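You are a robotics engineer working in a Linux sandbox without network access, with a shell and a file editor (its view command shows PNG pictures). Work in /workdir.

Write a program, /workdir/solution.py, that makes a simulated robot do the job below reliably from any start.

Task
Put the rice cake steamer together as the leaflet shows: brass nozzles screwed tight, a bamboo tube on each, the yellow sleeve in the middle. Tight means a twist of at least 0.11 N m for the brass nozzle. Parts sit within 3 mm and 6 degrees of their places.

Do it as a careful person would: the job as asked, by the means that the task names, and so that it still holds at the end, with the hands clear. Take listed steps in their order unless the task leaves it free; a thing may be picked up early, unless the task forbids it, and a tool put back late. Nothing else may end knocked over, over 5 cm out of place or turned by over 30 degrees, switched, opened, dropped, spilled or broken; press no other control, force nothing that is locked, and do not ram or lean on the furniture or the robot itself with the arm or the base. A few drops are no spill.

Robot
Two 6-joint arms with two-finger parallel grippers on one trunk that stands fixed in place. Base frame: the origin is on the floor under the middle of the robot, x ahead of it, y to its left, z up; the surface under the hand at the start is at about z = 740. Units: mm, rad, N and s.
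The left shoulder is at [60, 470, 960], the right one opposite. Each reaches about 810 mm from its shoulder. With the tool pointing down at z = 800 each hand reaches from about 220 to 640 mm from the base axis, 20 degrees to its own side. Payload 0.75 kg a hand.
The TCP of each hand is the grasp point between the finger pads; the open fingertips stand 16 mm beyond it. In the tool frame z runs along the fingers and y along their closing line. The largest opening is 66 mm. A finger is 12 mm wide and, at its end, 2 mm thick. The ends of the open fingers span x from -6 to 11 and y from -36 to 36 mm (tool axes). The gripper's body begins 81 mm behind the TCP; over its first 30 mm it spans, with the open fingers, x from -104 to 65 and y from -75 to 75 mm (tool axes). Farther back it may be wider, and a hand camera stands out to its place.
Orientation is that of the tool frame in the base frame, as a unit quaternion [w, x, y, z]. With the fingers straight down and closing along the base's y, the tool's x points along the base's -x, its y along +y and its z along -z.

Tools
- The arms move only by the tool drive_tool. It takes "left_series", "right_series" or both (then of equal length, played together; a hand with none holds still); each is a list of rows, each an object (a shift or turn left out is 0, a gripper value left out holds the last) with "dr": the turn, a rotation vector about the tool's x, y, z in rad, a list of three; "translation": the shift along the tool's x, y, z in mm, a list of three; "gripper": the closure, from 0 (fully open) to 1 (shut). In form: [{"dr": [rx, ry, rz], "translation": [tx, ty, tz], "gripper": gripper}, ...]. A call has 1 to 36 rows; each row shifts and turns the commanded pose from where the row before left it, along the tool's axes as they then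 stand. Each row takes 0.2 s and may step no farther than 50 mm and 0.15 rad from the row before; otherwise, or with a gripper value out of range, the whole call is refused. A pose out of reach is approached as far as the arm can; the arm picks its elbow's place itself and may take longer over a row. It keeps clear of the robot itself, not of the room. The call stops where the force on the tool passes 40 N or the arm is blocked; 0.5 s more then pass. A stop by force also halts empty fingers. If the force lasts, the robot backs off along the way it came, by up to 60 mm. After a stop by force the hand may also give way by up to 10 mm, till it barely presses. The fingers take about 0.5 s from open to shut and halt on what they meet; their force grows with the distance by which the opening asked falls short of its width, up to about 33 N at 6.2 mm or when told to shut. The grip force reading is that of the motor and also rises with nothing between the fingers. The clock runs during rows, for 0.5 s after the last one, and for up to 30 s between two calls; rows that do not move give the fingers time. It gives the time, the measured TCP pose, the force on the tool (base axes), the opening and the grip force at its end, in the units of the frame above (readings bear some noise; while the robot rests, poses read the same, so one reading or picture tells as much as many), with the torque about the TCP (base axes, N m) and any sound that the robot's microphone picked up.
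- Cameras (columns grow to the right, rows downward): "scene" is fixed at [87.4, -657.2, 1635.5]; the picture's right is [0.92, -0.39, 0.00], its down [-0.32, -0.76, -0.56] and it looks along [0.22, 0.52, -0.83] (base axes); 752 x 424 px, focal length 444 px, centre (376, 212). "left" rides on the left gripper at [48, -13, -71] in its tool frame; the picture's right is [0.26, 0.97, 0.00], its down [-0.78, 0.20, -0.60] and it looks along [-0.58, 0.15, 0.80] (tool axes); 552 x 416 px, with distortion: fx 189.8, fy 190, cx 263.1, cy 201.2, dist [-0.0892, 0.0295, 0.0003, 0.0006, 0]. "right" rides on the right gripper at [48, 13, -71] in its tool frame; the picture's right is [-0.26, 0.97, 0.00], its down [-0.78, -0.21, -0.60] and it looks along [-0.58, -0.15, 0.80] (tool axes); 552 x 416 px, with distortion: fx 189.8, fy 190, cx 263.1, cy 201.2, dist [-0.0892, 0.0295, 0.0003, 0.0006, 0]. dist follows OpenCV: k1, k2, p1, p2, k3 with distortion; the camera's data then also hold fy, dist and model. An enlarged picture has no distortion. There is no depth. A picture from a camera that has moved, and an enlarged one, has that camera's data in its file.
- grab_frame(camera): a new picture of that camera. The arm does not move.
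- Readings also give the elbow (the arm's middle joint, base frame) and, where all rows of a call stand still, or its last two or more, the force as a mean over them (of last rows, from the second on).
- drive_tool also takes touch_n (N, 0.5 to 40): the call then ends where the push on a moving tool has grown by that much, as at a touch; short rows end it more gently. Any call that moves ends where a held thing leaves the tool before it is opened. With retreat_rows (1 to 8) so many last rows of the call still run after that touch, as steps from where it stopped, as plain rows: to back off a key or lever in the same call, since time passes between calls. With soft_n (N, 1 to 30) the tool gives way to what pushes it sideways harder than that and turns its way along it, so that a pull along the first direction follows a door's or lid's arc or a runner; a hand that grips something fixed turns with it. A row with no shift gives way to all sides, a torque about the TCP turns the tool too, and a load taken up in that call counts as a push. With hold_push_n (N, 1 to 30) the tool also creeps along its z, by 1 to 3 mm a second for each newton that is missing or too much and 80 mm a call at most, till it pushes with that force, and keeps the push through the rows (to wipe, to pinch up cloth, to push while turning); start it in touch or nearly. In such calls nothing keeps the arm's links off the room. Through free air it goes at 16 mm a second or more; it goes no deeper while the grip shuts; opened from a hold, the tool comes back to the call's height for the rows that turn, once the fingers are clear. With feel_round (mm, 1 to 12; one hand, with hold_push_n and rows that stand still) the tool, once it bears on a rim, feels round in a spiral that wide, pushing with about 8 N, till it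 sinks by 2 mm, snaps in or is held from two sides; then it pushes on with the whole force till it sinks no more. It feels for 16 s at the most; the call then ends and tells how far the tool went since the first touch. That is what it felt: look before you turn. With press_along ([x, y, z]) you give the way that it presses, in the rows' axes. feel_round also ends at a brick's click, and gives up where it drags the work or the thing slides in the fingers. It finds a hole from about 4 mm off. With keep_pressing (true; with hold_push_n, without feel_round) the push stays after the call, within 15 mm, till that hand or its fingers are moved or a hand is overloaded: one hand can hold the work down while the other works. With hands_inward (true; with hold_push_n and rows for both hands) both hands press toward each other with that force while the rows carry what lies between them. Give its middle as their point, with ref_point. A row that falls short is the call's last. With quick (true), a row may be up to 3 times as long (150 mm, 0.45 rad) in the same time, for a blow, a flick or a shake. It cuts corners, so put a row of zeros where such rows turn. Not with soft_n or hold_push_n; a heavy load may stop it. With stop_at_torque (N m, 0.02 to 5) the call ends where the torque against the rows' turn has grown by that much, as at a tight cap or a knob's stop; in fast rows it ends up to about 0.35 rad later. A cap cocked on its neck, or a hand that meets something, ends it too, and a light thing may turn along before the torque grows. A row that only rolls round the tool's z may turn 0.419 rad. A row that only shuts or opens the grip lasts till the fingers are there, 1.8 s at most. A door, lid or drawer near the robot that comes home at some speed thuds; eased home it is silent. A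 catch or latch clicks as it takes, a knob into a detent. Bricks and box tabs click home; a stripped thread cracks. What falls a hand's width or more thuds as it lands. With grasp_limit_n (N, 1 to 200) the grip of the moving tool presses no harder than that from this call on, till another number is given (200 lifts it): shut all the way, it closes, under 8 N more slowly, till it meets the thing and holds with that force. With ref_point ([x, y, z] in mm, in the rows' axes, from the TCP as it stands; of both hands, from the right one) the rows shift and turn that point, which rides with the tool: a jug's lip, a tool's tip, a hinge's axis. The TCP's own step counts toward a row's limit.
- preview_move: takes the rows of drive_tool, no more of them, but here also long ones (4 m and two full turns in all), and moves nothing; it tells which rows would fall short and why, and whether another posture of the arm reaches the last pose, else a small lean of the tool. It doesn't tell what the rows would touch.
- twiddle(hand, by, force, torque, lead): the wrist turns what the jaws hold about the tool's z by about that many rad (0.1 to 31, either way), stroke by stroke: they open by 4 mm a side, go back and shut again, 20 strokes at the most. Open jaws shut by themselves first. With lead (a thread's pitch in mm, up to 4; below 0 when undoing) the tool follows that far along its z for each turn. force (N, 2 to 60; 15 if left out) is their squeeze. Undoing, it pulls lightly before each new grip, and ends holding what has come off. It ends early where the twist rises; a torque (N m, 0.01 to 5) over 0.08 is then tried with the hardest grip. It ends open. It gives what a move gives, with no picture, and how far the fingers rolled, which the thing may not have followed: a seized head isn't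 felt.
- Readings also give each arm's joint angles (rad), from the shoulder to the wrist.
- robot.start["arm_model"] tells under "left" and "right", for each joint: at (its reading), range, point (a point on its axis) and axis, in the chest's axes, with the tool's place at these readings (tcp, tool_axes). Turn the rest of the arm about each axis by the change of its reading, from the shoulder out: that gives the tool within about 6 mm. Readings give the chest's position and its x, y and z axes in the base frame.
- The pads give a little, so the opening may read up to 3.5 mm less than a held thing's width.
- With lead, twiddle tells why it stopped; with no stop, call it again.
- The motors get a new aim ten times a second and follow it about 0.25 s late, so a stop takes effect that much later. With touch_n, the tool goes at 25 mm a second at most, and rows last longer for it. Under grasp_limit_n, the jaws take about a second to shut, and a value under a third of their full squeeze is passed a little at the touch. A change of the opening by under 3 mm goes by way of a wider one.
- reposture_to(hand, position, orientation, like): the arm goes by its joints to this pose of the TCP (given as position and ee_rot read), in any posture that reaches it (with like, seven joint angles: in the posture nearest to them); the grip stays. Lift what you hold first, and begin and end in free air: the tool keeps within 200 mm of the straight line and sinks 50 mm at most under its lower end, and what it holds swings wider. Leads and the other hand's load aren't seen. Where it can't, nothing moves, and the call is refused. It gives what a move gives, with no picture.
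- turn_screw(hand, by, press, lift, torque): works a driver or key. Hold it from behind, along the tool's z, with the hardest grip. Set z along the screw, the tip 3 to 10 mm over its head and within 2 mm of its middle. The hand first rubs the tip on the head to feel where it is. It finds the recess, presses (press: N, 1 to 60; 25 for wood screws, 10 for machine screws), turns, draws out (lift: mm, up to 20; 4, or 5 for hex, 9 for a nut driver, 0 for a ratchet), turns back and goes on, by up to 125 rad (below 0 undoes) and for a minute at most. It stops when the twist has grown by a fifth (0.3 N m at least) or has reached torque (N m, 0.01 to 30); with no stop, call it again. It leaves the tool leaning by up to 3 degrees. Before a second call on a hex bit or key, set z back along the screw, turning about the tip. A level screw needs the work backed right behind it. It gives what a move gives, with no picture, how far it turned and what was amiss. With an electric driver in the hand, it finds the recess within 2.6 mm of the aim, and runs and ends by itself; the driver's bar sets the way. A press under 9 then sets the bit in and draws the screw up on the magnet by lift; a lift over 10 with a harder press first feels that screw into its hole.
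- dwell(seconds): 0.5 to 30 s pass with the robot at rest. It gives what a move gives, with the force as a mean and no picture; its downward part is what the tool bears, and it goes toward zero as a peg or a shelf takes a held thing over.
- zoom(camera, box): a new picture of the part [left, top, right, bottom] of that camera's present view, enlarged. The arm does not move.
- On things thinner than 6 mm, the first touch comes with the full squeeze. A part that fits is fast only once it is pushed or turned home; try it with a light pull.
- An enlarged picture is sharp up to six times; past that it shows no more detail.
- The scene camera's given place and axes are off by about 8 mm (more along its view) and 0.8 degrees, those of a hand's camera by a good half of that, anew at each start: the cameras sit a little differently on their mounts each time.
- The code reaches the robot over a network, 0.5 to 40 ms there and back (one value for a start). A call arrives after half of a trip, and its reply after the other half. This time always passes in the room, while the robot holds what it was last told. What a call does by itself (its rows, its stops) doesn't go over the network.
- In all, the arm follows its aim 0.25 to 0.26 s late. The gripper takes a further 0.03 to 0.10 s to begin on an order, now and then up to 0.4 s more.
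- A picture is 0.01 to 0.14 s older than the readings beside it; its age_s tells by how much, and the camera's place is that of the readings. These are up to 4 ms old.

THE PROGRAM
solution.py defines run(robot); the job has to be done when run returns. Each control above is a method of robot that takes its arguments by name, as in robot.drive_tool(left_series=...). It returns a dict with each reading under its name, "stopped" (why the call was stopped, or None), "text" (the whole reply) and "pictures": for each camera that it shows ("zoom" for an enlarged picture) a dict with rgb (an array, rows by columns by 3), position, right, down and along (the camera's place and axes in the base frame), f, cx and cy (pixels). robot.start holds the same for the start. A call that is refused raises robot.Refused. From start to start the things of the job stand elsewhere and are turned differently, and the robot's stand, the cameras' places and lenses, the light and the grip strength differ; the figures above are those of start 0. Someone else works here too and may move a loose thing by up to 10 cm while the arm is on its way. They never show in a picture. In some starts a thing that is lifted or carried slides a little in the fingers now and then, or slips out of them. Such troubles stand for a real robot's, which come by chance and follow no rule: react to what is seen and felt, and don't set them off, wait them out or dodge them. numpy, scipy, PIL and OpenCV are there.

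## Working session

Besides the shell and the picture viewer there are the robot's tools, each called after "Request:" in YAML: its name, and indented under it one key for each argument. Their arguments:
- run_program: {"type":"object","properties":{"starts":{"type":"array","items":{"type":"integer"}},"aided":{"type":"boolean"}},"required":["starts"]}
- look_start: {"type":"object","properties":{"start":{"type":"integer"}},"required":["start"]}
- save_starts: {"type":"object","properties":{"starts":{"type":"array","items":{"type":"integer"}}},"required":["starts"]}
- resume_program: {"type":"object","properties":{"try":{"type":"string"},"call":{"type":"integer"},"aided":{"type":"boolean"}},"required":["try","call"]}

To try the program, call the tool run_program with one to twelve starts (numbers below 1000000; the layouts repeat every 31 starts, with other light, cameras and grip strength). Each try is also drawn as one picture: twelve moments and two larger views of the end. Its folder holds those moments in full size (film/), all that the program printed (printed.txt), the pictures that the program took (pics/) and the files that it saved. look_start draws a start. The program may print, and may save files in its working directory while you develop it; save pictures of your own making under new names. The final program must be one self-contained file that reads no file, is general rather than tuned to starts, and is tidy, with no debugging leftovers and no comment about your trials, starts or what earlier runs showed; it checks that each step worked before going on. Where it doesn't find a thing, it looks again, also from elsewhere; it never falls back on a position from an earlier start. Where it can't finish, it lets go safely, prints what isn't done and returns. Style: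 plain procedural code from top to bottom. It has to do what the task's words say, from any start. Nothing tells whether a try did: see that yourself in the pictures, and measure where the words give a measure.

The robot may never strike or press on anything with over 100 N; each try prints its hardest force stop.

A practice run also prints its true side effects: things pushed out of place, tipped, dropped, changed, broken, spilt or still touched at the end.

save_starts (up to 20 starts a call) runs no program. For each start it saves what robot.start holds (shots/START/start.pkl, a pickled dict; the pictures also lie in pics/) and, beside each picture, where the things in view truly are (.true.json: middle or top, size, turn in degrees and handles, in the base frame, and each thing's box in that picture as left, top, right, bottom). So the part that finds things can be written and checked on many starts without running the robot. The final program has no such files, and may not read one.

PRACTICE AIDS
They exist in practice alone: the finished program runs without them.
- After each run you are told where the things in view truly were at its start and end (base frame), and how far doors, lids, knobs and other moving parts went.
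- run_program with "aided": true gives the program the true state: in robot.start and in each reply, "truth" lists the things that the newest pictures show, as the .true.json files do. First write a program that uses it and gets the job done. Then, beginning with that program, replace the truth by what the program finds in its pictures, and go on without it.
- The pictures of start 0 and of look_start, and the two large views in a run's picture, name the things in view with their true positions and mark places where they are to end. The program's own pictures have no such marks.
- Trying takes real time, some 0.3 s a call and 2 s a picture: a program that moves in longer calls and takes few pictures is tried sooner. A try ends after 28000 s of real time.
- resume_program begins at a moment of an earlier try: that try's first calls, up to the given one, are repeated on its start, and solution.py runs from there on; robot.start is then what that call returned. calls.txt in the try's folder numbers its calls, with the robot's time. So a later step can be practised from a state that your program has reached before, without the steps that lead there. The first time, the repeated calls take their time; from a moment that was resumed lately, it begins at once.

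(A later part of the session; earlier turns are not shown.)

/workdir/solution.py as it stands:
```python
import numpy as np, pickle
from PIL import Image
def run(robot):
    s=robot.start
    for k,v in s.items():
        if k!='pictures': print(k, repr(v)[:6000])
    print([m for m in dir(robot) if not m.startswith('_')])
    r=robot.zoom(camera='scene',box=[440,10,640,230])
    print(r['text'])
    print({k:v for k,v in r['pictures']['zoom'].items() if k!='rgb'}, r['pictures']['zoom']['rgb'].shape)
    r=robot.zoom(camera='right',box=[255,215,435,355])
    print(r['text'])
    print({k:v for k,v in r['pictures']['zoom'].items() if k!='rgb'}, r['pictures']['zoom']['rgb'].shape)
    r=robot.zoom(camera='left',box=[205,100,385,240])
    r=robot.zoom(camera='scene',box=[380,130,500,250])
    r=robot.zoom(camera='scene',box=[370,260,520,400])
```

View /workdir/m0.png

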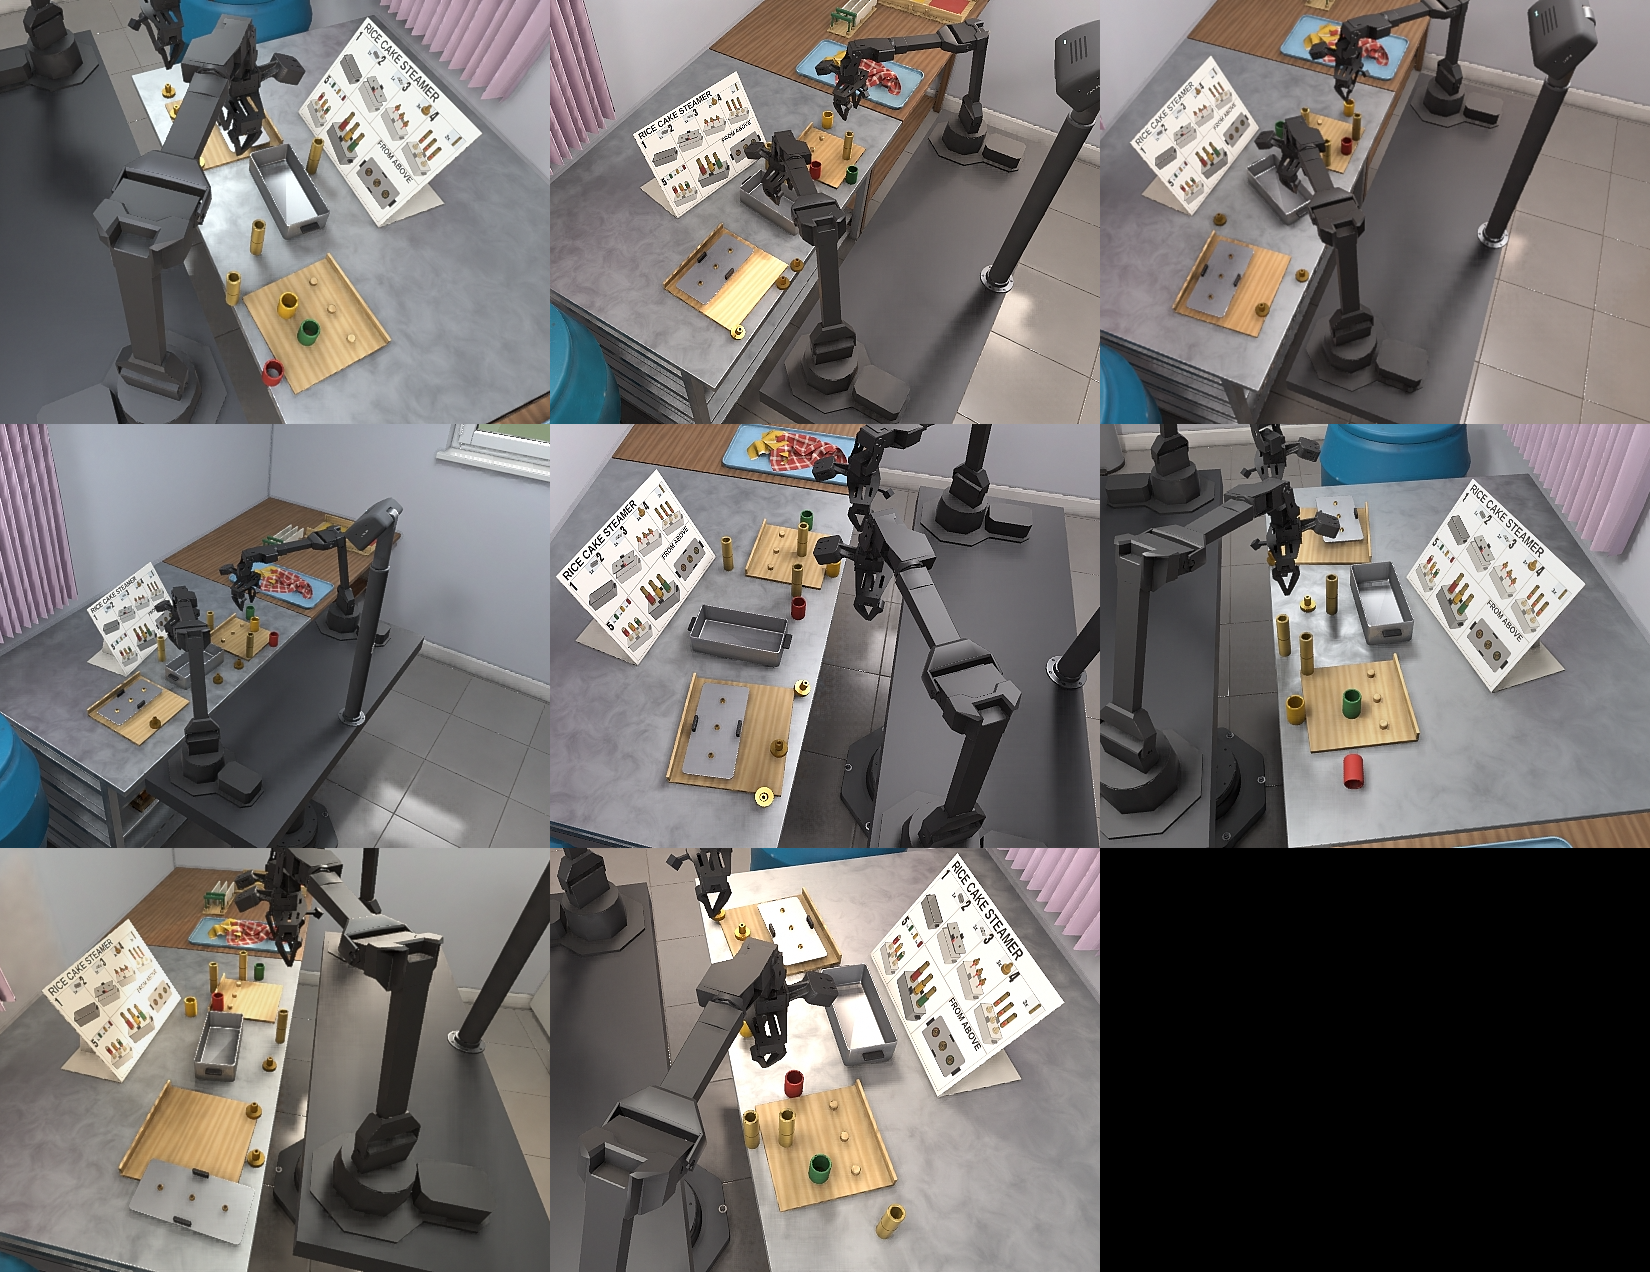

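View /workdir/m1.png

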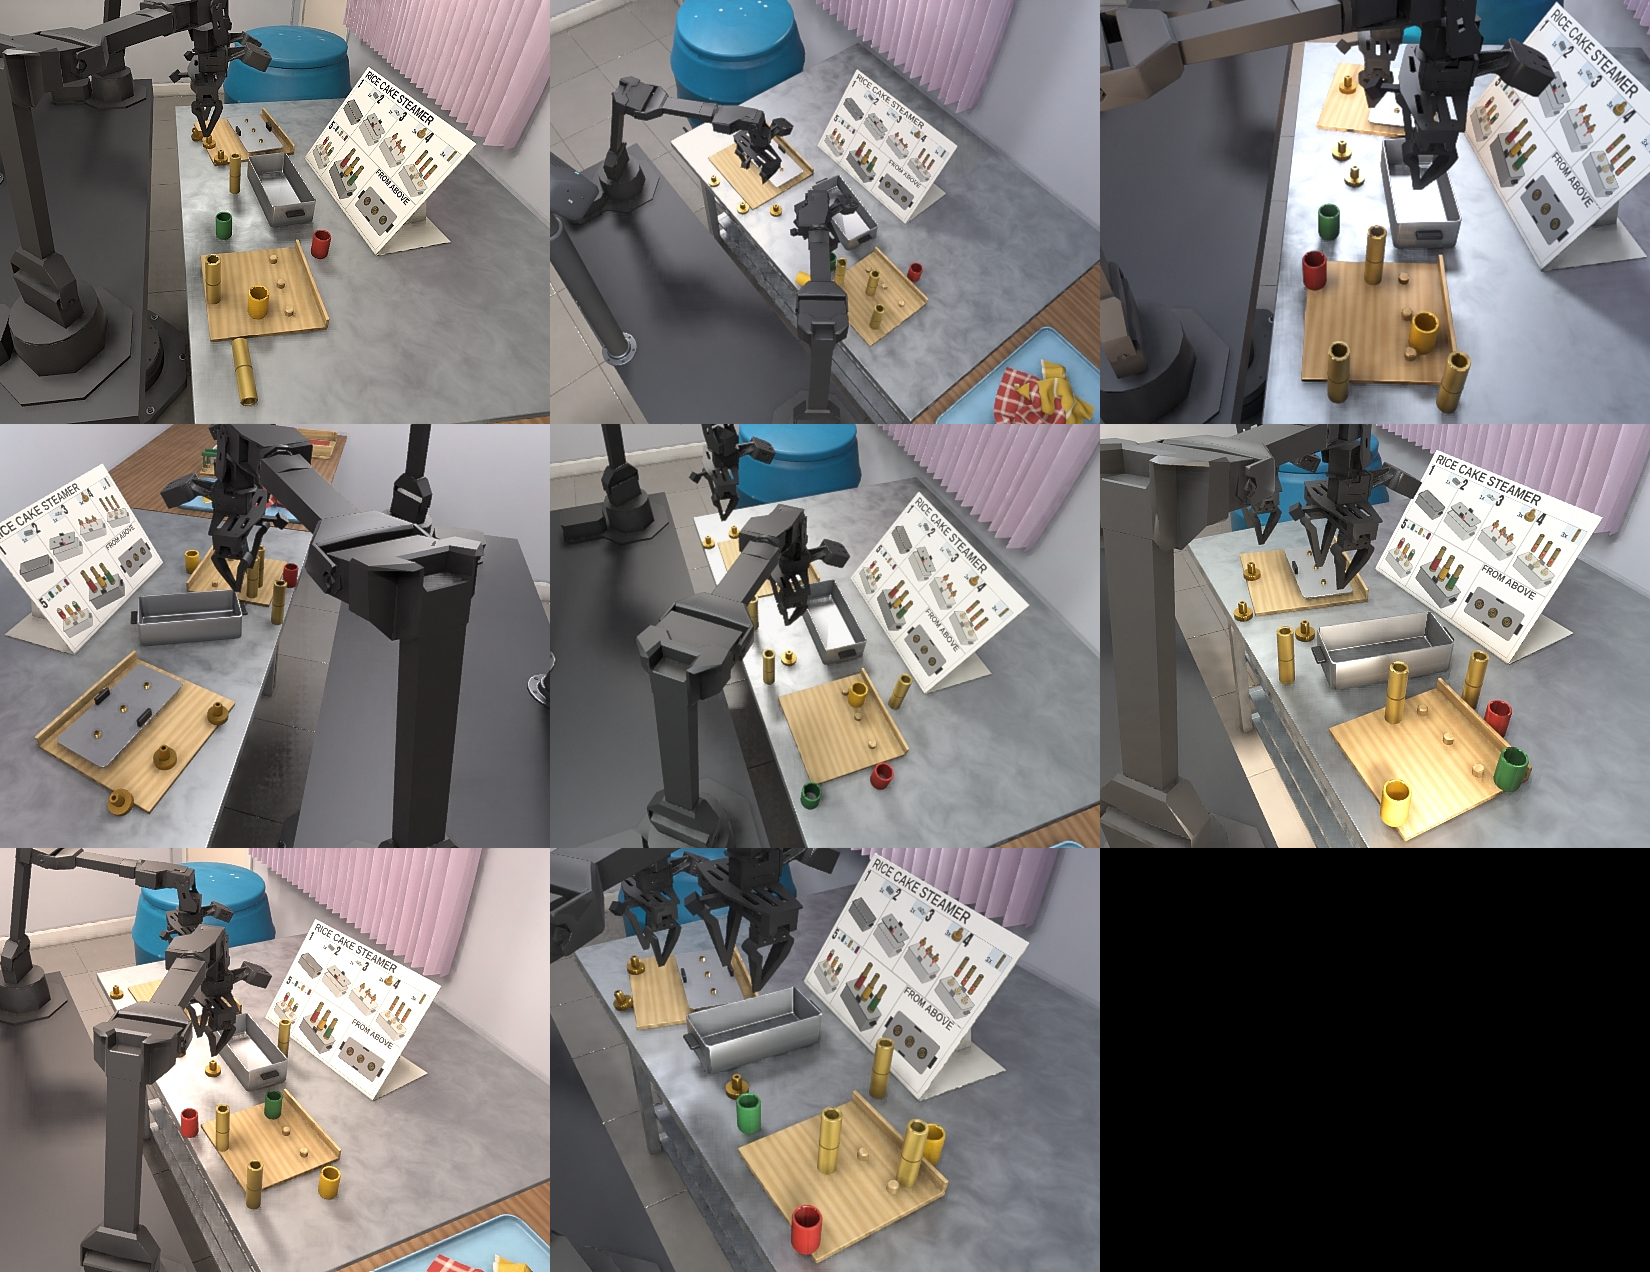

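```bash
cd /workdir; cat > t_tab.py <<'E'
import pickle,json,numpy as np
for s in range(16):
    th={}
    for c in ['scene','left','right']:
        for t in json.load(open(f'shots/{s}/pics/000_{c}.true.json'))['things']:
            th[(t['name'],tuple(t['centre']))]=t
    out=[]
    for k,t in sorted(th.items()):
        n={'bamboo tube':'T','brass nozzle':'N','green rattan sleeve':'G','red rattan sleeve':'R','yellow rattan sleeve':'Y','steamer boiler':'B','steamer lid':'L','steamer leaflet':'leaf','tube board':'tb','nozzle board':'nb'}[t['name']]
        out.append(f"{n}({t['centre'][0]:.0f},{t['centre'][1]:.0f},{t['centre'][2]:.0f}"+(f" y{t['yaw']:.0f}" if n in('B','L','leaf') or t['tilt'] else '')+(f" TILT{t['tilt']}" if t['tilt'] else '')+')')
    print(s,' '.join(out))
d=pickle.load(open(f'shots/3/start.pkl','rb'))
print(d.keys())
for s in range(16):
    d=pickle.load(open(f'shots/{s}/start.pkl','rb'))
    p=d['pictures']
    print(s,d['arm_model']['left']['point'][1],p['scene']['f'],p['scene']['rgb'].shape,p['left']['f'],p['left']['cx'],p['left']['cy'],p['left']['dist'],p['right']['f'],p['right']['cx'])
E
python3 t_tab.py; pip list 2>/dev/null
```

```text
0 T(255,-321,795) T(352,-229,795) T(584,-67,795) N(313,54,767) N(323,243,767) N(332,350,757) G(360,-456,777) nb(428,168,756) R(263,-498,767) B(482,-120,772 y-92) L(468,167,764 y-91) tb(391,-428,756) Y(347,-390,777)
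1 T(388,-288,805) T(501,-90,754 y-156 TILT90) T(591,-113,795) N(309,190,757) N(313,265,757) N(331,467,763 y-163 TILT20) G(329,-208,767) nb(464,329,756) R(439,-155,777) B(476,26,772 y-8) leaf(771,2,873 y-102) L(504,327,764 y-93) tb(460,-255,756) Y(527,-408,767)
2 T(307,-293,805) T(359,-148,805) T(476,-253,805) N(273,273,757) N(332,418,767) N(586,182,757) G(555,-220,767) nb(445,366,756) R(316,-223,777) B(451,20,772 y-32) L(485,368,764 y-87) tb(403,-242,756) Y(373,-407,767)
3 T(311,-167,805) T(538,-207,795) T(588,50,795) N(315,-97,757) N(329,24,757) N(359,354,767) G(470,-411,767) nb(465,320,756) R(281,-303,767) B(439,24,772 y-94) leaf(750,19,873 y-82) L(505,319,764 y-91) tb(410,-255,756) Y(396,-335,777)
4 T(463,-166,795) T(480,-314,805) T(676,-218,795) N(378,137,762 y-132 TILT16) N(398,306,767) N(401,425,764 y128 TILT23) G(493,-439,767) R(442,-94,767) B(567,34,772 y-179) L(547,293,764 y-84) tb(510,-305,756) Y(379,-270,767)
5 T(325,-100,795) T(371,-172,805) T(450,28,795) N(313,243,762 y77 TILT18) N(347,509,757) N(392,50,757) G(453,-298,777) nb(471,349,756) R(435,-445,759 y173 TILT90) B(568,14,772 y-88) L(516,410,764 y-90) tb(466,-273,756) Y(337,-293,767)
6 T(273,-15,795) T(452,-335,795) T(535,-234,795) N(275,409,757) N(288,106,757) N(301,286,767) G(395,-359,767) R(492,-121,777) B(436,77,772 y-85) L(383,534,761 y175 TILT6) tb(410,-205,756) Y(576,-90,767)
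7 T(313,-108,795) T(377,-123,805) T(510,-323,795) N(329,247,757) N(342,541,767) N(393,456,767) G(422,-202,777) R(418,-12,767) B(594,137,772 y-91) L(517,443,764 y-84) tb(444,-141,756) Y(352,161,767)
8 T(304,-342,805) T(339,-505,754 y-180 TILT90) T(396,28,795) N(312,318,763 y179 TILT21) N(348,259,767) N(374,166,767) G(347,-143,767) nb(455,307,756) R(552,-231,767) B(504,-15,772 y-85) L(494,313,764 y-81) tb(397,-324,756) Y(384,-383,777)
9 T(401,-326,805) T(413,-158,805) T(461,-242,805) N(323,376,757) N(337,228,757) N(416,157,757) G(424,-99,767) nb(485,339,756) R(601,-278,767) B(571,13,772 y-98) L(525,339,764 y-91) tb(460,-255,756) Y(333,-102,759 y-151 TILT90)
10 T(302,-432,795) T(356,-232,805) T(451,-442,795) N(303,99,757) N(314,330,767) N(328,20,757) G(282,-122,767) nb(393,303,756) R(262,-241,777) B(441,-40,772 y-86) leaf(689,23,873 y-79) L(432,296,764 y-100) tb(360,-305,756) Y(423,-353,777)
11 T(316,-185,795) T(396,-312,805) T(398,-262,805) N(358,149,767) N(415,267,767) N(452,366,763 y14 TILT21) G(427,-373,777) nb(491,202,756) R(318,-354,767) B(506,-101,772 y24) L(530,192,764 y-104) tb(455,-346,756) Y(588,-345,767)
12 T(296,-139,795) T(309,37,795) T(556,-295,795) N(270,409,757) N(362,-97,757) N(362,435,757) G(286,-438,767) nb(419,267,756) R(437,-447,767) B(499,-30,772 y-93) leaf(733,-84,873 y-90) L(459,266,764 y-91) tb(410,-305,756) Y(469,-263,777)
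13 T(332,-100,795) T(449,-273,805) T(589,-294,795) N(326,125,757) N(392,257,767) N(415,6,757) G(532,-453,777) nb(497,219,756) R(586,-362,767) B(513,-132,772 y-11) L(536,211,764 y-101) tb(456,-354,756) Y(353,-431,777)
14 T(353,-292,795) T(356,-138,805) T(631,102,795) N(322,562,757) N(391,223,757) N(442,114,757) G(502,-89,777) nb(492,457,756) R(313,-59,767) B(540,125,772 y-90) leaf(802,88,873 y-80) L(532,459,764 y-88) tb(455,-159,756) Y(501,-325,767)
15 T(447,-345,805) T(533,-421,805) T(620,-245,795) N(325,227,762 y-83 TILT15) N(396,339,767) N(412,-123,757) G(392,-204,767) nb(478,233,756) R(352,-436,777) B(505,-13,772 y-4) L(517,223,764 y-105) tb(460,-355,756) Y(595,-397,767)
dict_keys(['stopped', 'text', 'time', 'left_position', 'left_ee_rot', 'left_wrist_force', 'left_torque', 'left_opening', 'left_grasp_force', 'left_joint angles', 'left_elbow', 'right_position', 'right_ee_rot', 'right_wrist_force', 'right_torque', 'right_opening', 'right_grasp_force', 'right_joint angles', 'right_elbow', 'chest position', 'chest axes', 'pictures', 'arm_model'])
0 [60.0, 470.0, 0.0] 444.3 (424, 752, 3) 189.8 263.1 201.2 [-0.0892  0.0295  0.0003  0.0006  0.    ] 189.8 263.1
1 [60.0, 470.0, 0.0] 582.5 (424, 752, 3) 189.8 263.1 201.2 [-0.0892  0.0295  0.0003  0.0006  0.    ] 189.8 263.1
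2 [60.0, 470.0, 0.0] 582.5 (424, 752, 3) 189.8 263.1 201.2 [-0.0892  0.0295  0.0003  0.0006  0.    ] 189.8 263.1
3 [60.0, 470.0, 0.0] 582.5 (424, 752, 3) 189.8 263.1 201.2 [-0.0892  0.0295  0.0003  0.0006  0.    ] 189.8 263.1
4 [60.0, 470.0, 0.0] 544.3 (424, 752, 3) 189.8 263.1 201.2 [-0.0892  0.0295  0.0003  0.0006  0.    ] 189.8 263.1
5 [60.0, 470.0, 0.0] 582.5 (424, 752, 3) 189.8 263.1 201.2 [-0.0892  0.0295  0.0003  0.0006  0.    ] 189.8 263.1
6 [60.0, 470.0, 0.0] 378.0 (424, 752, 3) 189.8 263.1 201.2 [-0.0892  0.0295  0.0003  0.0006  0.    ] 189.8 263.1
7 [60.0, 470.0, 0.0] 502.6 (424, 752, 3) 189.8 263.1 201.2 [-0.0892  0.0295  0.0003  0.0006  0.    ] 189.8 263.1
8 [60.0, 470.0, 0.0] 430.7 (424, 752, 3) 189.8 263.1 201.2 [-0.0892  0.0295  0.0003  0.0006  0.    ] 189.8 263.1
9 [60.0, 470.0, 0.0] 582.5 (424, 752, 3) 189.8 263.1 201.2 [-0.0892  0.0295  0.0003  0.0006  0.    ] 189.8 263.1
10 [60.0, 470.0, 0.0] 582.5 (424, 752, 3) 189.8 263.1 201.2 [-0.0892  0.0295  0.0003  0.0006  0.    ] 189.8 263.1
11 [60.0, 470.0, 0.0] 468.0 (424, 752, 3) 189.8 263.1 201.2 [-0.0892  0.0295  0.0003  0.0006  0.    ] 189.8 263.1
12 [60.0, 470.0, 0.0] 413.8 (424, 752, 3) 189.8 263.1 201.2 [-0.0892  0.0295  0.0003  0.0006  0.    ] 189.8 263.1
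13 [60.0, 470.0, 0.0] 527.1 (424, 752, 3) 189.8 263.1 201.2 [-0.0892  0.0295  0.0003  0.0006  0.    ] 189.8 263.1
14 [60.0, 470.0, 0.0] 582.5 (424, 752, 3) 189.8 263.1 201.2 [-0.0892  0.0295  0.0003  0.0006  0.    ] 189.8 263.1
15 [60.0, 470.0, 0.0] 576.4 (424, 752, 3) 189.8 263.1 201.2 [-0.0892  0.0295  0.0003  0.0006  0.    ] 189.8 263.1
```

```bash
cd /workdir; which gcc cc g++ clang; python3 -c "
import cv2,scipy,numpy;print(cv2.__version__,scipy.__version__,numpy.__version__, hasattr(cv2,'SIFT_create'), hasattr(cv2,'ml'), hasattr(cv2,'dnn'))
import importlib
for m in ['matplotlib','sklearn','skimage','torch','numba','mujoco']:
    print(m, importlib.util.find_spec(m) is not None)
"
cat > base.py <<'E'
import numpy as np, pickle, time, os
from scipy.spatial.transform import Rotation as Rot
def quatR(q): return Rot.from_quat([q[1],q[2],q[3],q[0]]).as_matrix()
def down(yaw=0., pitch=0.):
    R=np.diag([-1.,1,-1])
    return Rot.from_euler('z',yaw,degrees=True).as_matrix()@R@Rot.from_euler('y',pitch,degrees=True).as_matrix()
LOG=[]
def pose(r,h): return np.array(r[h+'_position']), quatR(r[h+'_ee_rot'])
def rows(p,R,p2,R2,step=30,astep=0.12,nmin=1):
    rv=Rot.from_matrix(R.T@R2).as_rotvec()
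    n=int(max(nmin,np.ceil(np.linalg.norm(p2-p)/step),np.ceil(np.linalg.norm(rv)/astep)))
    out=[];Rk=R
    for k in range(n):
        out.append({'translation':(Rk.T@(p2-p)/n).tolist(),'dr':(rv/n).tolist()})
        Rk=Rk@Rot.from_rotvec(rv/n).as_matrix()
    return out
E
cat > exp.py <<'E'
def run(robot):
    r=robot.start
    print(os.getcwd())
    def mv(h,p2,R2,**k):
        nonlocal r
        p,R=pose(r,h); t=time.time()
        r=robot.drive_tool(**{h+'_series':rows(p,R,np.array(p2,float),R2)},**k)
        p,R=pose(r,h)
        print(h,np.round(p2,1),'err',np.round(p-p2,1),np.round(np.degrees(Rot.from_matrix(R@R2.T).as_rotvec()),2),r['stopped'],list(r['pictures']),'F',r[h+'_wrist_force'],round(time.time()-t,2),r['time'])
    mv('right',[330,-300,1050],down())
    print(r['text'])
    mv('left',[400,170,950],down())
    for i in range(3):
        r=robot.drive_tool(left_series=[{'translation':[0,0,0]}]); print(r['left_position'],r['left_ee_rot'])
    for i in range(4):
        r=robot.drive_tool(left_series=[{'translation':[1,0,0]}]); print(r['left_position'],r['left_ee_rot'])
    for i in range(4):
        r=robot.drive_tool(left_series=[{'translation':[-1,0,0]}]); print(r['left_position'],r['left_ee_rot'])
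    for i in range(4):
        r=robot.drive_tool(left_series=[{'translation':[0,0,-1]}]); print(r['left_position'],r['left_ee_rot'])
    for i in range(4):
        r=robot.drive_tool(left_series=[{'translation':[0,0,1]}]); print(r['left_position'],r['left_ee_rot'])
    mv('left',[420,170,830],down())
    t=time.time();g=robot.grab_frame(camera='left');print(time.time()-t, g.keys(), g['text'])
    t=time.time();g=robot.zoom(camera='left',box=[150,60,380,240]);print(time.time()-t,g.keys())
    mv('left',[330,243,830],down())
    g=robot.grab_frame(camera='left')
    mv('left',[330,243,1000],down())
    mv('right',[560,-120,960],down(0,-30))
    g=robot.grab_frame(camera='right')
    g=robot.grab_frame(camera='scene')
E
cat base.py exp.py > solution.py
```

```text
4.12.0 1.16.1 2.3.5 True True True
matplotlib False
sklearn False
skimage False
torch False
numba False
mujoco Truewhich: no gcc in (/usr/local/sbin:/usr/local/bin:/usr/sbin:/usr/bin:/sbin:/bin)
which: no cc in (/usr/local/sbin:/usr/local/bin:/usr/sbin:/usr/bin:/sbin:/bin)
which: no g++ in (/usr/local/sbin:/usr/local/bin:/usr/sbin:/usr/bin:/sbin:/bin)
which: no clang in (/usr/local/sbin:/usr/local/bin:/usr/sbin:/usr/bin:/sbin:/bin)
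```

Request:
run_program:
  starts: [0]
  aided: true

```text
start 0: the program ran to its end; ended at 24 s after 30 calls; force stops 0; side effects: none; picture: runs/003_start0/film.png
truly, at the start (base frame, mm): steamer boiler middle [482.0, -120.0, 772.0], turned -92.0 degrees; steamer lid middle [468.0, 167.0, 764.0], turned -91.0 degrees; bamboo tube middle [584.0, -67.0, 795.0], turned -109.0 degrees; red rattan sleeve middle [263.0, -498.0, 767.0], turned 151.0 degrees; bamboo tube middle [255.0, -321.0, 795.0], turned 163.0 degrees; yellow rattan sleeve middle [347.0, -390.0, 777.0], turned 43.0 degrees; bamboo tube middle [352.0, -229.0, 795.0], turned 83.0 degrees; green rattan sleeve middle [360.0, -456.0, 777.0], turned -171.0 degrees; brass nozzle middle [332.0, 350.0, 757.0], turned 132.0 degrees; brass nozzle middle [313.0, 54.0, 767.0], turned -86.0 degrees; brass nozzle middle [323.0, 243.0, 767.0], turned -180.0 degrees; nozzle board middle [428.0, 168.0, 756.0], turned -91.0 degrees; tube board middle [391.0, -428.0, 756.0], turned -86.0 degrees
truly, at the end (base frame, mm): steamer boiler middle [482.0, -120.0, 772.0], turned -92.0 degrees; steamer lid middle [468.0, 167.0, 764.0], turned -91.0 degrees; bamboo tube middle [584.0, -67.0, 795.0], turned -109.0 degrees; red rattan sleeve middle [263.0, -498.0, 767.0], turned 151.0 degrees; bamboo tube middle [255.0, -321.0, 795.0], turned 163.0 degrees; yellow rattan sleeve middle [347.0, -390.0, 777.0], turned 43.0 degrees; bamboo tube middle [352.0, -229.0, 795.0], turned 83.0 degrees; green rattan sleeve middle [360.0, -456.0, 777.0], turned -171.0 degrees; brass nozzle middle [332.0, 350.0, 757.0], turned 132.0 degrees; brass nozzle middle [313.0, 54.0, 767.0], turned -86.0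 degrees; brass nozzle middle [330.0, 145.0, 767.0], turned -177.0 degrees; steamer leaflet middle [745.0, -75.0, 873.0], turned -91.0 degrees; nozzle board middle [428.0, 168.0, 756.0], turned -91.0 degrees; tube board middle [391.0, -428.0, 756.0], turned -86.0 degrees
ht [ 330 -300 1050] err [ 0.9  1.1 -3.4] [ 0.    0.23 -0.11] None [] F [5.6, 2.7, 1.7] 1.49 1.6
time: 1.6
left_position: [273.9, 94.0, 1075.8]
left_ee_rot: [-0.003, 0.001, 1.0, 0.008]
left_wrist_force: [-1.3, 2.2, -1.5]
left_torque: [-0.14, 0.01, -0.01]
left_opening: 65.7
left_grasp_force: 0.1
left_joint angles: [1.054, 0.278, 0.0, 1.15, -0.002, 1.733, 1.051]
left_elbow: [128.0, 348.4, 1231.3]
right_position: [330.9, -298.9, 1046.6]
right_ee_rot: [-0.002, 0.001, 1.0, 0.0]
right_wrist_force: [5.6, 2.7, 1.7]
right_torque: [-0.06, 0.05, -0.02]
right_opening: 66.2
right_grasp_force: 0.0
right_joint angles: [0.562, -0.126, 0.0, 1.758, 0.002, 1.511, 0.564]
right_elbow: [79.1, -457.1, 1266.0]
right joints allow a turn about the tool's z of: [2.443, -3.491]
chest position: [-0.0, 0.1, 960.0]
chest axes: [[1.0, 0.0, 0.0], [0.0, 1.0, 0.0], [0.0, 0.0, 1.0]]
left [400 170 950] err [ 0.4 -1.5  6.3] [-0.57 -0.11  0.23] None [] F [0.6, -1.0, 2.3] 1.73 3.5
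[400.4, 168.4, 956.0] [0.0, -0.002, 1.0, -0.005]
[400.3, 168.5, 955.8] [0.0, -0.002, 1.0, -0.005]
[400.1, 168.3, 955.6] [0.0, -0.002, 1.0, -0.005]
[400.2, 168.6, 954.7] [0.0, -0.002, 1.0, -0.005]
[399.1, 168.9, 953.6] [-0.002, -0.002, 1.0, -0.003]
[398.1, 169.2, 951.9] [-0.002, -0.001, 1.0, -0.003]
[397.8, 169.2, 951.6] [-0.002, -0.001, 1.0, -0.003]
[397.6, 169.2, 951.5] [-0.004, -0.001, 1.0, -0.003]
[397.6, 169.2, 951.4] [-0.004, -0.001, 1.0, -0.003]
[397.6, 169.1, 951.4] [-0.004, -0.001, 1.0, -0.003]
[397.6, 169.1, 950.8] [-0.004, 0.0, 1.0, -0.002]
[397.5, 169.1, 950.9] [-0.004, 0.0, 1.0, -0.002]
[397.3, 169.4, 951.0] [-0.004, 0.0, 1.0, -0.001]
[397.1, 169.6, 950.9] [-0.005, 0.0, 1.0, -0.001]
[397.8, 169.4, 952.7] [-0.005, 0.0, 1.0, -0.001]
[397.8, 169.4, 952.8] [-0.005, 0.0, 1.0, -0.001]
[397.9, 169.3, 952.9] [-0.005, 0.0, 1.0, -0.001]
[398.8, 168.4, 953.1] [-0.003, 0.0, 1.0, -0.003]
[398.8, 168.4, 953.0] [-0.003, 0.0, 1.0, -0.003]
left [420 170 830] err [ 1.3 -2.1  2.7] [-0.57 -0.11  0.  ] None [] F [1.1, -1.4, 1.6] 1.38 18.6
1.072671890258789 dict_keys(['stopped', 'text', 'taken', 'truth', 'pictures']) taken
0.76495361328125 dict_keys(['stopped', 'text', '2.19 times; it has an f, cx and cy of its own', 'truth', 'pictures'])
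left [330 243 830] err [ 1.1  2.4 -7. ] [0.57 0.46 0.11] None [] F [3.8, -3.5, -2.1] 2.01 19.9
left [ 330  243 1000] err [-4.9  1.8 -5.9] [0.69 0.34 0.11] None [] F [0.0, -0.1, -2.8] 2.33 21.6
right [ 560 -120  960] err [-0.9 -2.7  3.6] [-0.03  0.45  0.11] None [] F [-6.3, -6.0, -0.8] 3.07 24.4
```

```bash
cd /workdir; ls runs/003_start0/pics; head -5 runs/003_start0/printed.txt; cat > mont.py <<'E'
import sys,numpy as np
from PIL import Image
def mont(files,cols,out,scale=1.0):
    ims=[Image.open(f).convert('RGB') if isinstance(f,str) else Image.fromarray(f) for f in files]
    ims=[i.resize((int(i.width*scale),int(i.height*scale)),Image.LANCZOS) for i in ims]
    w=max(i.width for i in ims);h=max(i.height for i in ims)
    M=Image.new('RGB',(w*cols,h*((len(ims)+cols-1)//cols)))
    for k,i in enumerate(ims): M.paste(i,(k%cols*w,k//cols*h))
    M.save(out)
if __name__=='__main__':
    mont(sys.argv[3:],int(sys.argv[1]),'/workdir/m.png',float(sys.argv[2]))
E
python3 mont.py 2 1 $(ls runs/003_start0/pics/*.png | grep -v 000_)
```

```text
000_left.json
000_left.png
000_right.json
000_right.png
000_scene.json
000_scene.png
026_left.json
026_left.png
027_zoom.json
027_zoom.png
029_left.json
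029_left.png
033_right.json
033_right.png
034_scene.json
034_scene.png
/workdir/runs/003_start0
right [ 330 -300 1050] err [ 0.9  1.1 -3.4] [ 0.    0.23 -0.11] None [] F [5.6, 2.7, 1.7] 1.49 1.6
time: 1.6
left_position: [273.9, 94.0, 1075.8]
left_ee_rot: [-0.003, 0.001, 1.0, 0.008]
```

View /workdir/m.png

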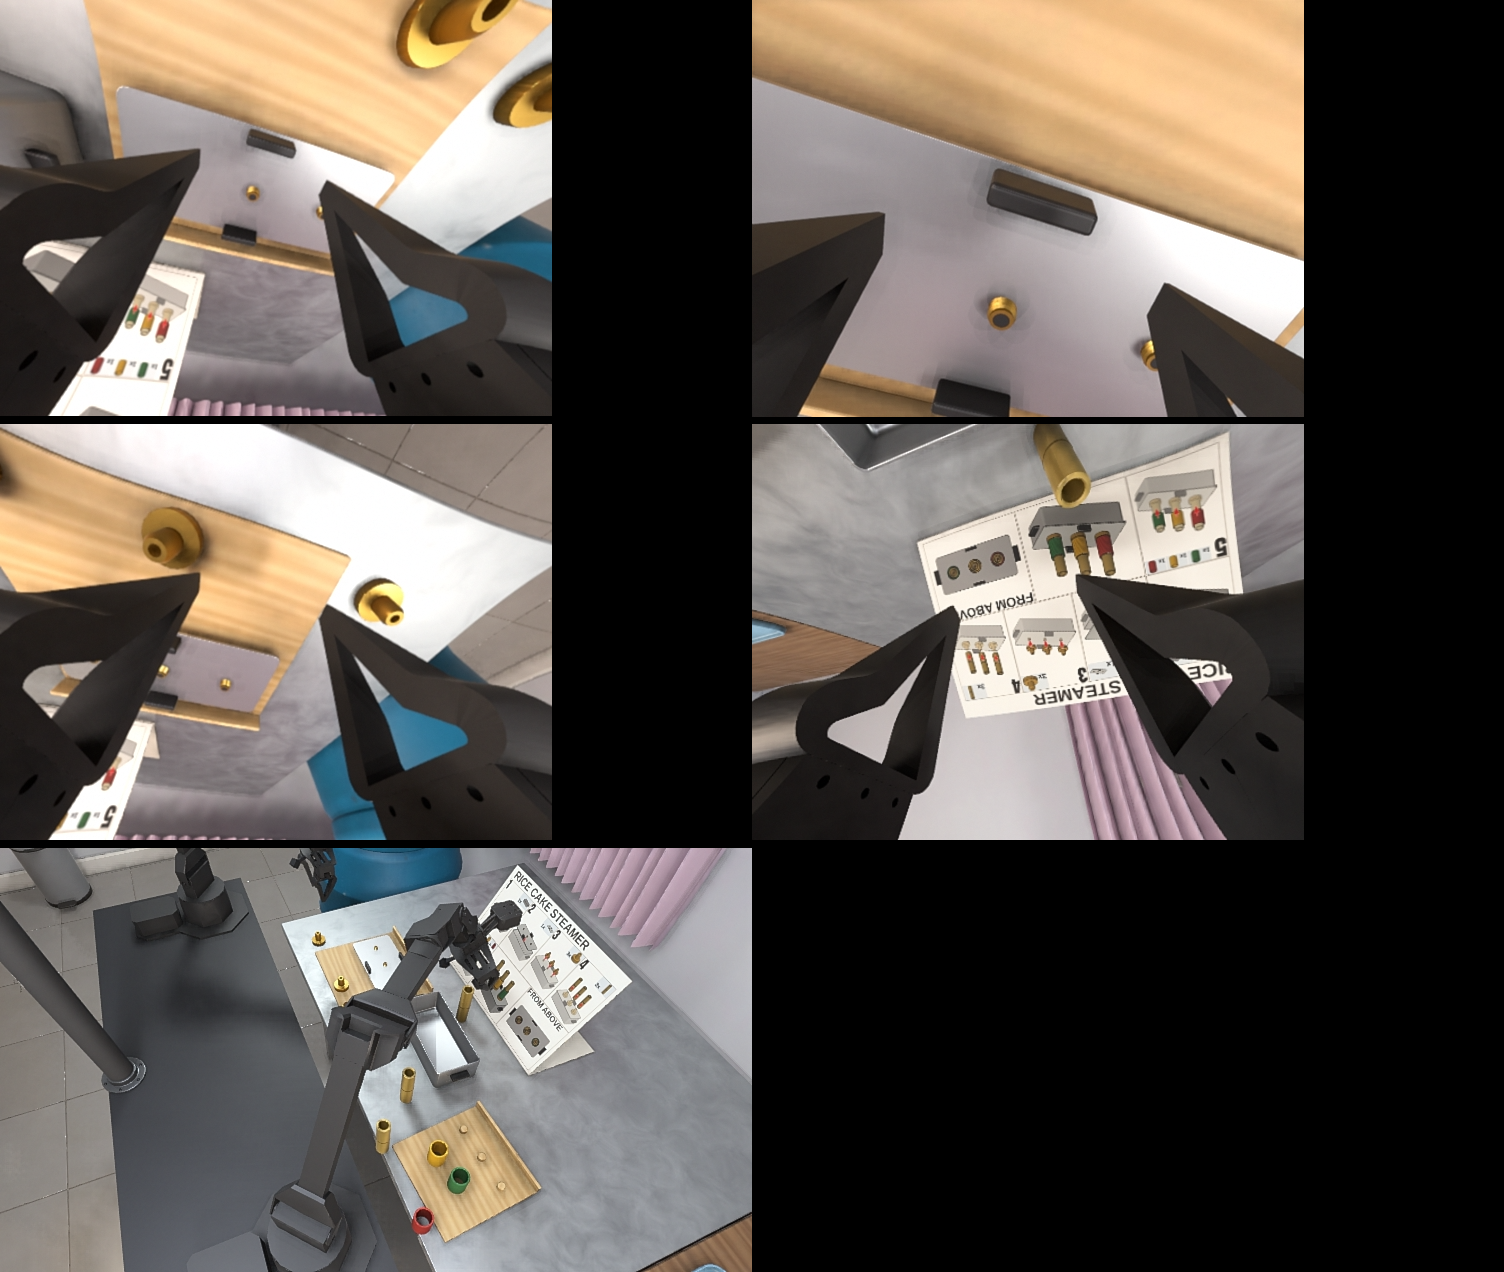

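```bash
cd /workdir; df -h . | tail -1; cat > exp.py <<'E'
def run(robot):
    r=robot.start
    cmd={h:pose(r,h) for h in ('left','right')}
    log=[('start',r,r)]
    def mv(h,p2,R2,**k):
        nonlocal r
        p2=np.array(p2,float)
        r=robot.drive_tool(**{h+'_series':rows(*cmd[h],p2,R2)},**k)
        cmd[h]=(p2,R2)
        p,R=pose(r,h)
        print(h,np.round(p2,1),'err',np.round(p-p2,1),np.round(np.degrees(Rot.from_matrix(R@R2.T).as_rotvec()),2),r['stopped'],'F',r[h+'_wrist_force'])
    rng=np.random.default_rng(1)
    mv('right',[300,-450,1050],down())
    for h,sg in(('left',1),('right',-1)):
        for i in range(30):
            y=sg*(380-i*16+rng.uniform(-30,30))
            p=[rng.uniform(330,480),y,rng.uniform(900,1000)]
            mv(h,p,down(rng.uniform(-50,50)-sg*20,rng.uniform(-5,30)))
            g=robot.grab_frame(camera=h)
            log.append((h,r,g))
        mv(h,[300,sg*450,1050],down())
    g=robot.grab_frame(camera='scene');log.append(('scene',r,g))
    pickle.dump(log,open('log.pkl','wb'))
E
cat base.py exp.py > solution.py
```

```text
/dev/vda        252G  1.4G   80G   2% /
```

Request:
run_program:
  starts: [0,10]
  aided: true

```text
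start 0: the program ran to its end; ended at 116 s after 124 calls; force stops 0; side effects: none; picture: runs/004_start0/film.png
truly, at the start (base frame, mm): steamer boiler middle [482.0, -120.0, 772.0], turned -92.0 degrees; steamer lid middle [468.0, 167.0, 764.0], turned -91.0 degrees; bamboo tube middle [584.0, -67.0, 795.0], turned -109.0 degrees; red rattan sleeve middle [263.0, -498.0, 767.0], turned 151.0 degrees; bamboo tube middle [255.0, -321.0, 795.0], turned 163.0 degrees; yellow rattan sleeve middle [347.0, -390.0, 777.0], turned 43.0 degrees; bamboo tube middle [352.0, -229.0, 795.0], turned 83.0 degrees; green rattan sleeve middle [360.0, -456.0, 777.0], turned -171.0 degrees; brass nozzle middle [332.0, 350.0, 757.0], turned 132.0 degrees; brass nozzle middle [313.0, 54.0, 767.0], turned -86.0 degrees; brass nozzle middle [323.0, 243.0, 767.0], turned -180.0 degrees; nozzle board middle [428.0, 168.0, 756.0], turned -91.0 degrees; tube board middle [391.0, -428.0, 756.0], turned -86.0 degrees
truly, at the end (base frame, mm): steamer boiler middle [432.0, -99.0, 772.0], turned -91.0 degrees; steamer lid middle [468.0, 167.0, 764.0], turned -91.0 degrees; bamboo tube middle [584.0, -67.0, 795.0], turned -109.0 degrees; red rattan sleeve middle [263.0, -498.0, 767.0], turned 151.0 degrees; bamboo tube middle [255.0, -321.0, 795.0], turned 163.0 degrees; yellow rattan sleeve middle [347.0, -390.0, 777.0], turned 43.0 degrees; bamboo tube middle [352.0, -229.0, 795.0], turned 83.0 degrees; green rattan sleeve middle [360.0, -456.0, 777.0], turned -171.0 degrees; brass nozzle middle [332.0, 350.0, 757.0], turned 132.0 degrees; brass nozzle middle [313.0, 54.0, 767.0], turned -86.0 degrees; brass nozzle middle [323.0, 243.0, 767.0], turned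 -180.0 degrees; nozzle board middle [428.0, 168.0, 756.0], turned -91.0 degrees
 332.5 -300.2  949.4] err [ 0.3  1.6 -2.5] [ 0.18  0.76 -0.39] None F [4.6, 4.2, -0.6]
right [ 396.4 -298.9  920.9] err [-2.8 -0.3  0.8] [0.38 0.38 0.25] None F [-3.4, -2.0, 0.5]
right [ 479.9 -256.2  926.2] err [-1.9  0.   1.1] [0.72 0.38 0.09] None F [-6.1, -4.5, -0.7]
right [ 424.5 -270.4  936.3] err [ 0.1  2.  -5.5] [-0.28  0.96  0.35] None F [6.3, 4.1, 0.0]
right [ 385.8 -232.8  947.7] err [-0.7 -1.5 -4.1] [-0.1   0.59  0.21] None F [-2.3, -1.0, -1.6]
right [ 388.2 -223.7  979.2] err [-0.8 -0.2  1. ] [ 0.7  -0.08 -0.38] None F [-6.6, -4.4, -1.4]
right [ 420.3 -217.9  928.8] err [-1.5  3.5 -6.3] [-0.35  1.2  -0.09] None F [6.8, 4.1, -0.4]
right [ 474.4 -162.5  954. ] err [-1.4  0.8  1. ] [0.48 0.25 0.42] None F [-7.5, -5.3, -1.1]
right [ 335.1 -178.7  918.7] err [ 1.6  1.2 -4.9] [-0.75  0.45  0.28] None F [4.9, 5.8, -0.3]
right [ 472.8 -135.5  915.4] err [-3.2  0.9  2.5] [0.31 0.25 0.4 ] None F [-6.3, -5.4, -0.7]
right [ 371.4 -153.   913.4] err [ 1.   0.1 -6.2] [-0.24  0.58  0.11] None F [6.1, 5.7, -0.2]
right [ 410.5 -105.5  945.1] err [-2.2 -2.8 -4.1] [  3.    -4.37 -11.18] None F [-8.5, -9.2, -3.4]
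right [ 430.7 -125.8  984.5] err [-12.7 -10.  -11.2] [  0.62  -3.01 -11.13] None F [6.2, 6.0, 0.3]
right [384.  -69.1 909.4] err [ 3.6 -3.  -2. ] [  1.52  -3.92 -10.71] None F [-5.2, -5.3, -0.7]
right [373.2 -61.9 909.8] err [ 7.3 -0.4 -2.6] [  1.58  -3.77 -11.39] None F [-6.1, -7.2, -1.1]
right [335.1 -66.4 942.9] err [  3.4   8.5 -15.9] [  0.62  -2.82 -10.86] None F [5.2, 6.9, 0.2]
right [333.  -37.1 908.2] err [10.2  6.5 -4.4] [  1.26  -3.76 -10.72] None F [-4.9, -6.2, 0.1]
right [462.7 -25.8 931.7] err [ -4.6 -18.1  -2. ] [ 0.64 -5.16 -8.82] None F [-5.5, -5.1, -0.6]
right [343.9  14.3 996.3] err [100.6 -51.5 -62.8] [  2.15  12.78 -74.6 ] None F [-3.8, -2.5, -0.1]
right [388.   26.1 933.9] err [ 70.  -94.1 -77.4] [  1.4   12.68 -74.92] None F [7.9, 6.1, 0.0]
right [469.   45.1 962.2] err [  28.5 -187.8 -100.4] [  1.26  13.57 -74.37] None F [10.7, 6.5, -2.0]
right [343.8  38.  963.2] err [118.8 -73.9 -64.9] [  2.01  13.09 -77.86] None F [-4.2, -4.6, 1.6]
right [448.   33.6 991.5] err [  35.4 -177.2  -98.4] [  1.15  13.36 -78.09] None F [5.6, 2.1, -2.5]
right [333.6  88.2 906.6] err [ 156.8 -183.9  -22.7] [ -0.15  14.92 -97.1 ] None F [-3.0, -2.0, 0.7]
right [382.4  57.2 975.5] err [  81.8 -210.   -37.3] [ -1.19  15.45 -97.17] None F [9.5, 5.5, -0.6]
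right [ 300. -450. 1050.] err [-142.3  378.3    0.5] [  -1.72   14.57 -104.23] None F [0.2, 1.0, -2.8]

start 10: the program ran to its end; ended at 114 s after 124 calls; force stops 0; side effects: none; picture: runs/004_start10/film.png
truly, at the start (base frame, mm): steamer boiler middle [441.0, -40.0, 772.0], turned -86.0 degrees; steamer lid middle [432.0, 296.0, 764.0], turned -100.0 degrees; bamboo tube middle [302.0, -432.0, 795.0], turned 177.0 degrees; red rattan sleeve middle [262.0, -241.0, 777.0], turned 122.0 degrees; bamboo tube middle [451.0, -442.0, 795.0], turned 84.0 degrees; yellow rattan sleeve middle [423.0, -353.0, 777.0], turned -47.0 degrees; bamboo tube middle [356.0, -232.0, 805.0], turned 163.0 degrees; green rattan sleeve middle [282.0, -122.0, 767.0], turned 134.0 degrees; brass nozzle middle [328.0, 20.0, 757.0], turned 53.0 degrees; brass nozzle middle [303.0, 99.0, 757.0], turned 41.0 degrees; brass nozzle middle [314.0, 330.0, 767.0], turned 132.0 degrees; tube board middle [360.0, -305.0, 756.0], turned -90.0 degrees; steamer leaflet middle [689.0, 23.0, 873.0], turned -79.0 degrees; nozzle board middle [393.0, 303.0, 756.0], turned -100.0 degrees
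truly, at the end (base frame, mm): steamer boiler middle [441.0, -40.0, 772.0], turned -86.0 degrees; steamer lid middle [432.0, 296.0, 764.0], turned -100.0 degrees; bamboo tube middle [302.0, -432.0, 795.0], turned 177.0 degrees; red rattan sleeve middle [262.0, -241.0, 777.0], turned 122.0 degrees; bamboo tube middle [451.0, -442.0, 795.0], turned 84.0 degrees; yellow rattan sleeve middle [423.0, -353.0, 777.0], turned -47.0 degrees; bamboo tube middle [356.0, -232.0, 805.0], turned 163.0 degrees; green rattan sleeve middle [282.0, -122.0, 767.0], turned 134.0 degrees; brass nozzle middle [328.0, 20.0, 757.0], turned 53.0 degrees; brass nozzle middle [303.0, 99.0, 757.0], turned 41.0 degrees; brass nozzle middle [314.0, 330.0, 767.0], turned 132.0 degrees; nozzle board middle [393.0, 303.0, 756.0], turned -100.0 degrees; tube board middle [360.0, -305.0, 756.0], turned -90.0 degrees
.4] err [ 1.5  0.7 -1.1] [-0.21  0.5  -0.62] None F [4.6, 2.5, 0.7]
right [ 396.4 -298.9  920.9] err [-3.5 -1.4  1.1] [-0.25  0.55  0.24] None F [-4.9, -2.6, 0.0]
right [ 479.9 -256.2  926.2] err [-0.6  0.5 -1.5] [ 0.2   0.09 -0.09] None F [-6.9, -4.1, -2.3]
right [ 424.5 -270.4  936.3] err [-0.2  1.6 -5. ] [-0.69  1.03  0.49] None F [6.2, 3.4, 0.0]
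right [ 385.8 -232.8  947.7] err [-0.4 -2.6 -5. ] [-0.35  0.39  0.34] None F [-1.7, -1.4, -2.0]
right [ 388.2 -223.7  979.2] err [ 0.6 -1.4  0.2] [ 0.22 -0.09 -0.39] None F [-6.8, -5.3, -2.4]
right [ 420.3 -217.9  928.8] err [ 0.4  2.3 -6.1] [-0.91  1.07  0.03] None F [6.3, 5.4, -0.3]
right [ 474.4 -162.5  954. ] err [ 1.7 -1.2  1.1] [ 0.2  -0.26  0.33] None F [-8.9, -8.0, -2.6]
right [ 335.1 -178.7  918.7] err [ 1.1 -0.3 -5.9] [-0.74  0.22  0.63] None F [5.3, 5.7, -0.8]
right [ 472.8 -135.5  915.4] err [-1.7 -1.8 -0.8] [-0.39  0.24  0.53] None F [-7.3, -5.3, -0.2]
right [ 371.4 -153.   913.4] err [ 1.5 -1.5 -7.1] [-0.98  0.39  0.45] None F [5.4, 5.3, -0.5]
right [ 410.5 -105.5  945.1] err [-3.3 -5.7 -1.4] [  2.08  -4.07 -10.76] None F [0.3, 1.2, 1.3]
right [ 430.7 -125.8  984.5] err [-12.   -9.6 -11.7] [  0.16  -3.18 -10.53] None F [6.4, 6.4, 0.5]
right [384.  -69.1 909.4] err [ 4.  -4.  -5.4] [  0.92  -3.83 -10.22] None F [-6.6, -6.8, -1.5]
right [373.2 -61.9 909.8] err [ 7.2 -1.2 -5.9] [  1.08  -3.95 -11.06] None F [-7.3, -9.0, -1.0]
right [335.1 -66.4 942.9] err [  3.5   6.9 -17.6] [  0.23  -3.08 -10.24] None F [5.1, 8.2, 0.4]
right [333.  -37.1 908.2] err [ 9.1  5.3 -7.1] [  0.72  -3.96 -10.1 ] None F [-5.3, -7.0, -0.8]
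right [462.7 -25.8 931.7] err [ -3.2 -18.2   0.9] [ 0.78 -5.43 -8.99] None F [-1.4, -1.3, 0.7]
right [343.9  14.3 996.3] err [108.  -54.6 -62.6] [  2.72  13.29 -77.62] None F [-2.7, -2.7, 0.9]
right [388.   26.1 933.9] err [ 72.6 -97.3 -77.5] [  1.2  13.4 -77.6] None F [3.3, 2.9, -0.4]
right [469.   45.1 962.2] err [  31.1 -192.6 -102.8] [  1.11  14.14 -76.87] None F [11.8, 7.2, -1.1]
right [343.8  38.  963.2] err [129.1 -83.6 -76. ] [  1.26  13.98 -83.92] None F [3.4, 4.7, -0.1]
right [448.   33.6 991.5] err [  34.7 -189.  -103.7] [-4.000e-02  1.415e+01 -8.433e+01] None F [6.8, 2.4, -2.0]
right [333.6  88.2 906.6] err [ 157.9 -182.2  -39.9] [ -1.52  16.24 -99.88] None F [-2.6, -1.6, -0.2]
right [382.4  57.2 975.5] err [  84.7 -205.7  -48.2] [ -1.    15.93 -99.6 ] None F [9.0, 5.7, -0.2]
right [ 300. -450. 1050.] err [-114.1  390.8  -11.2] [  -2.28   15.28 -108.13] None F [0.5, -0.7, -3.2]
```

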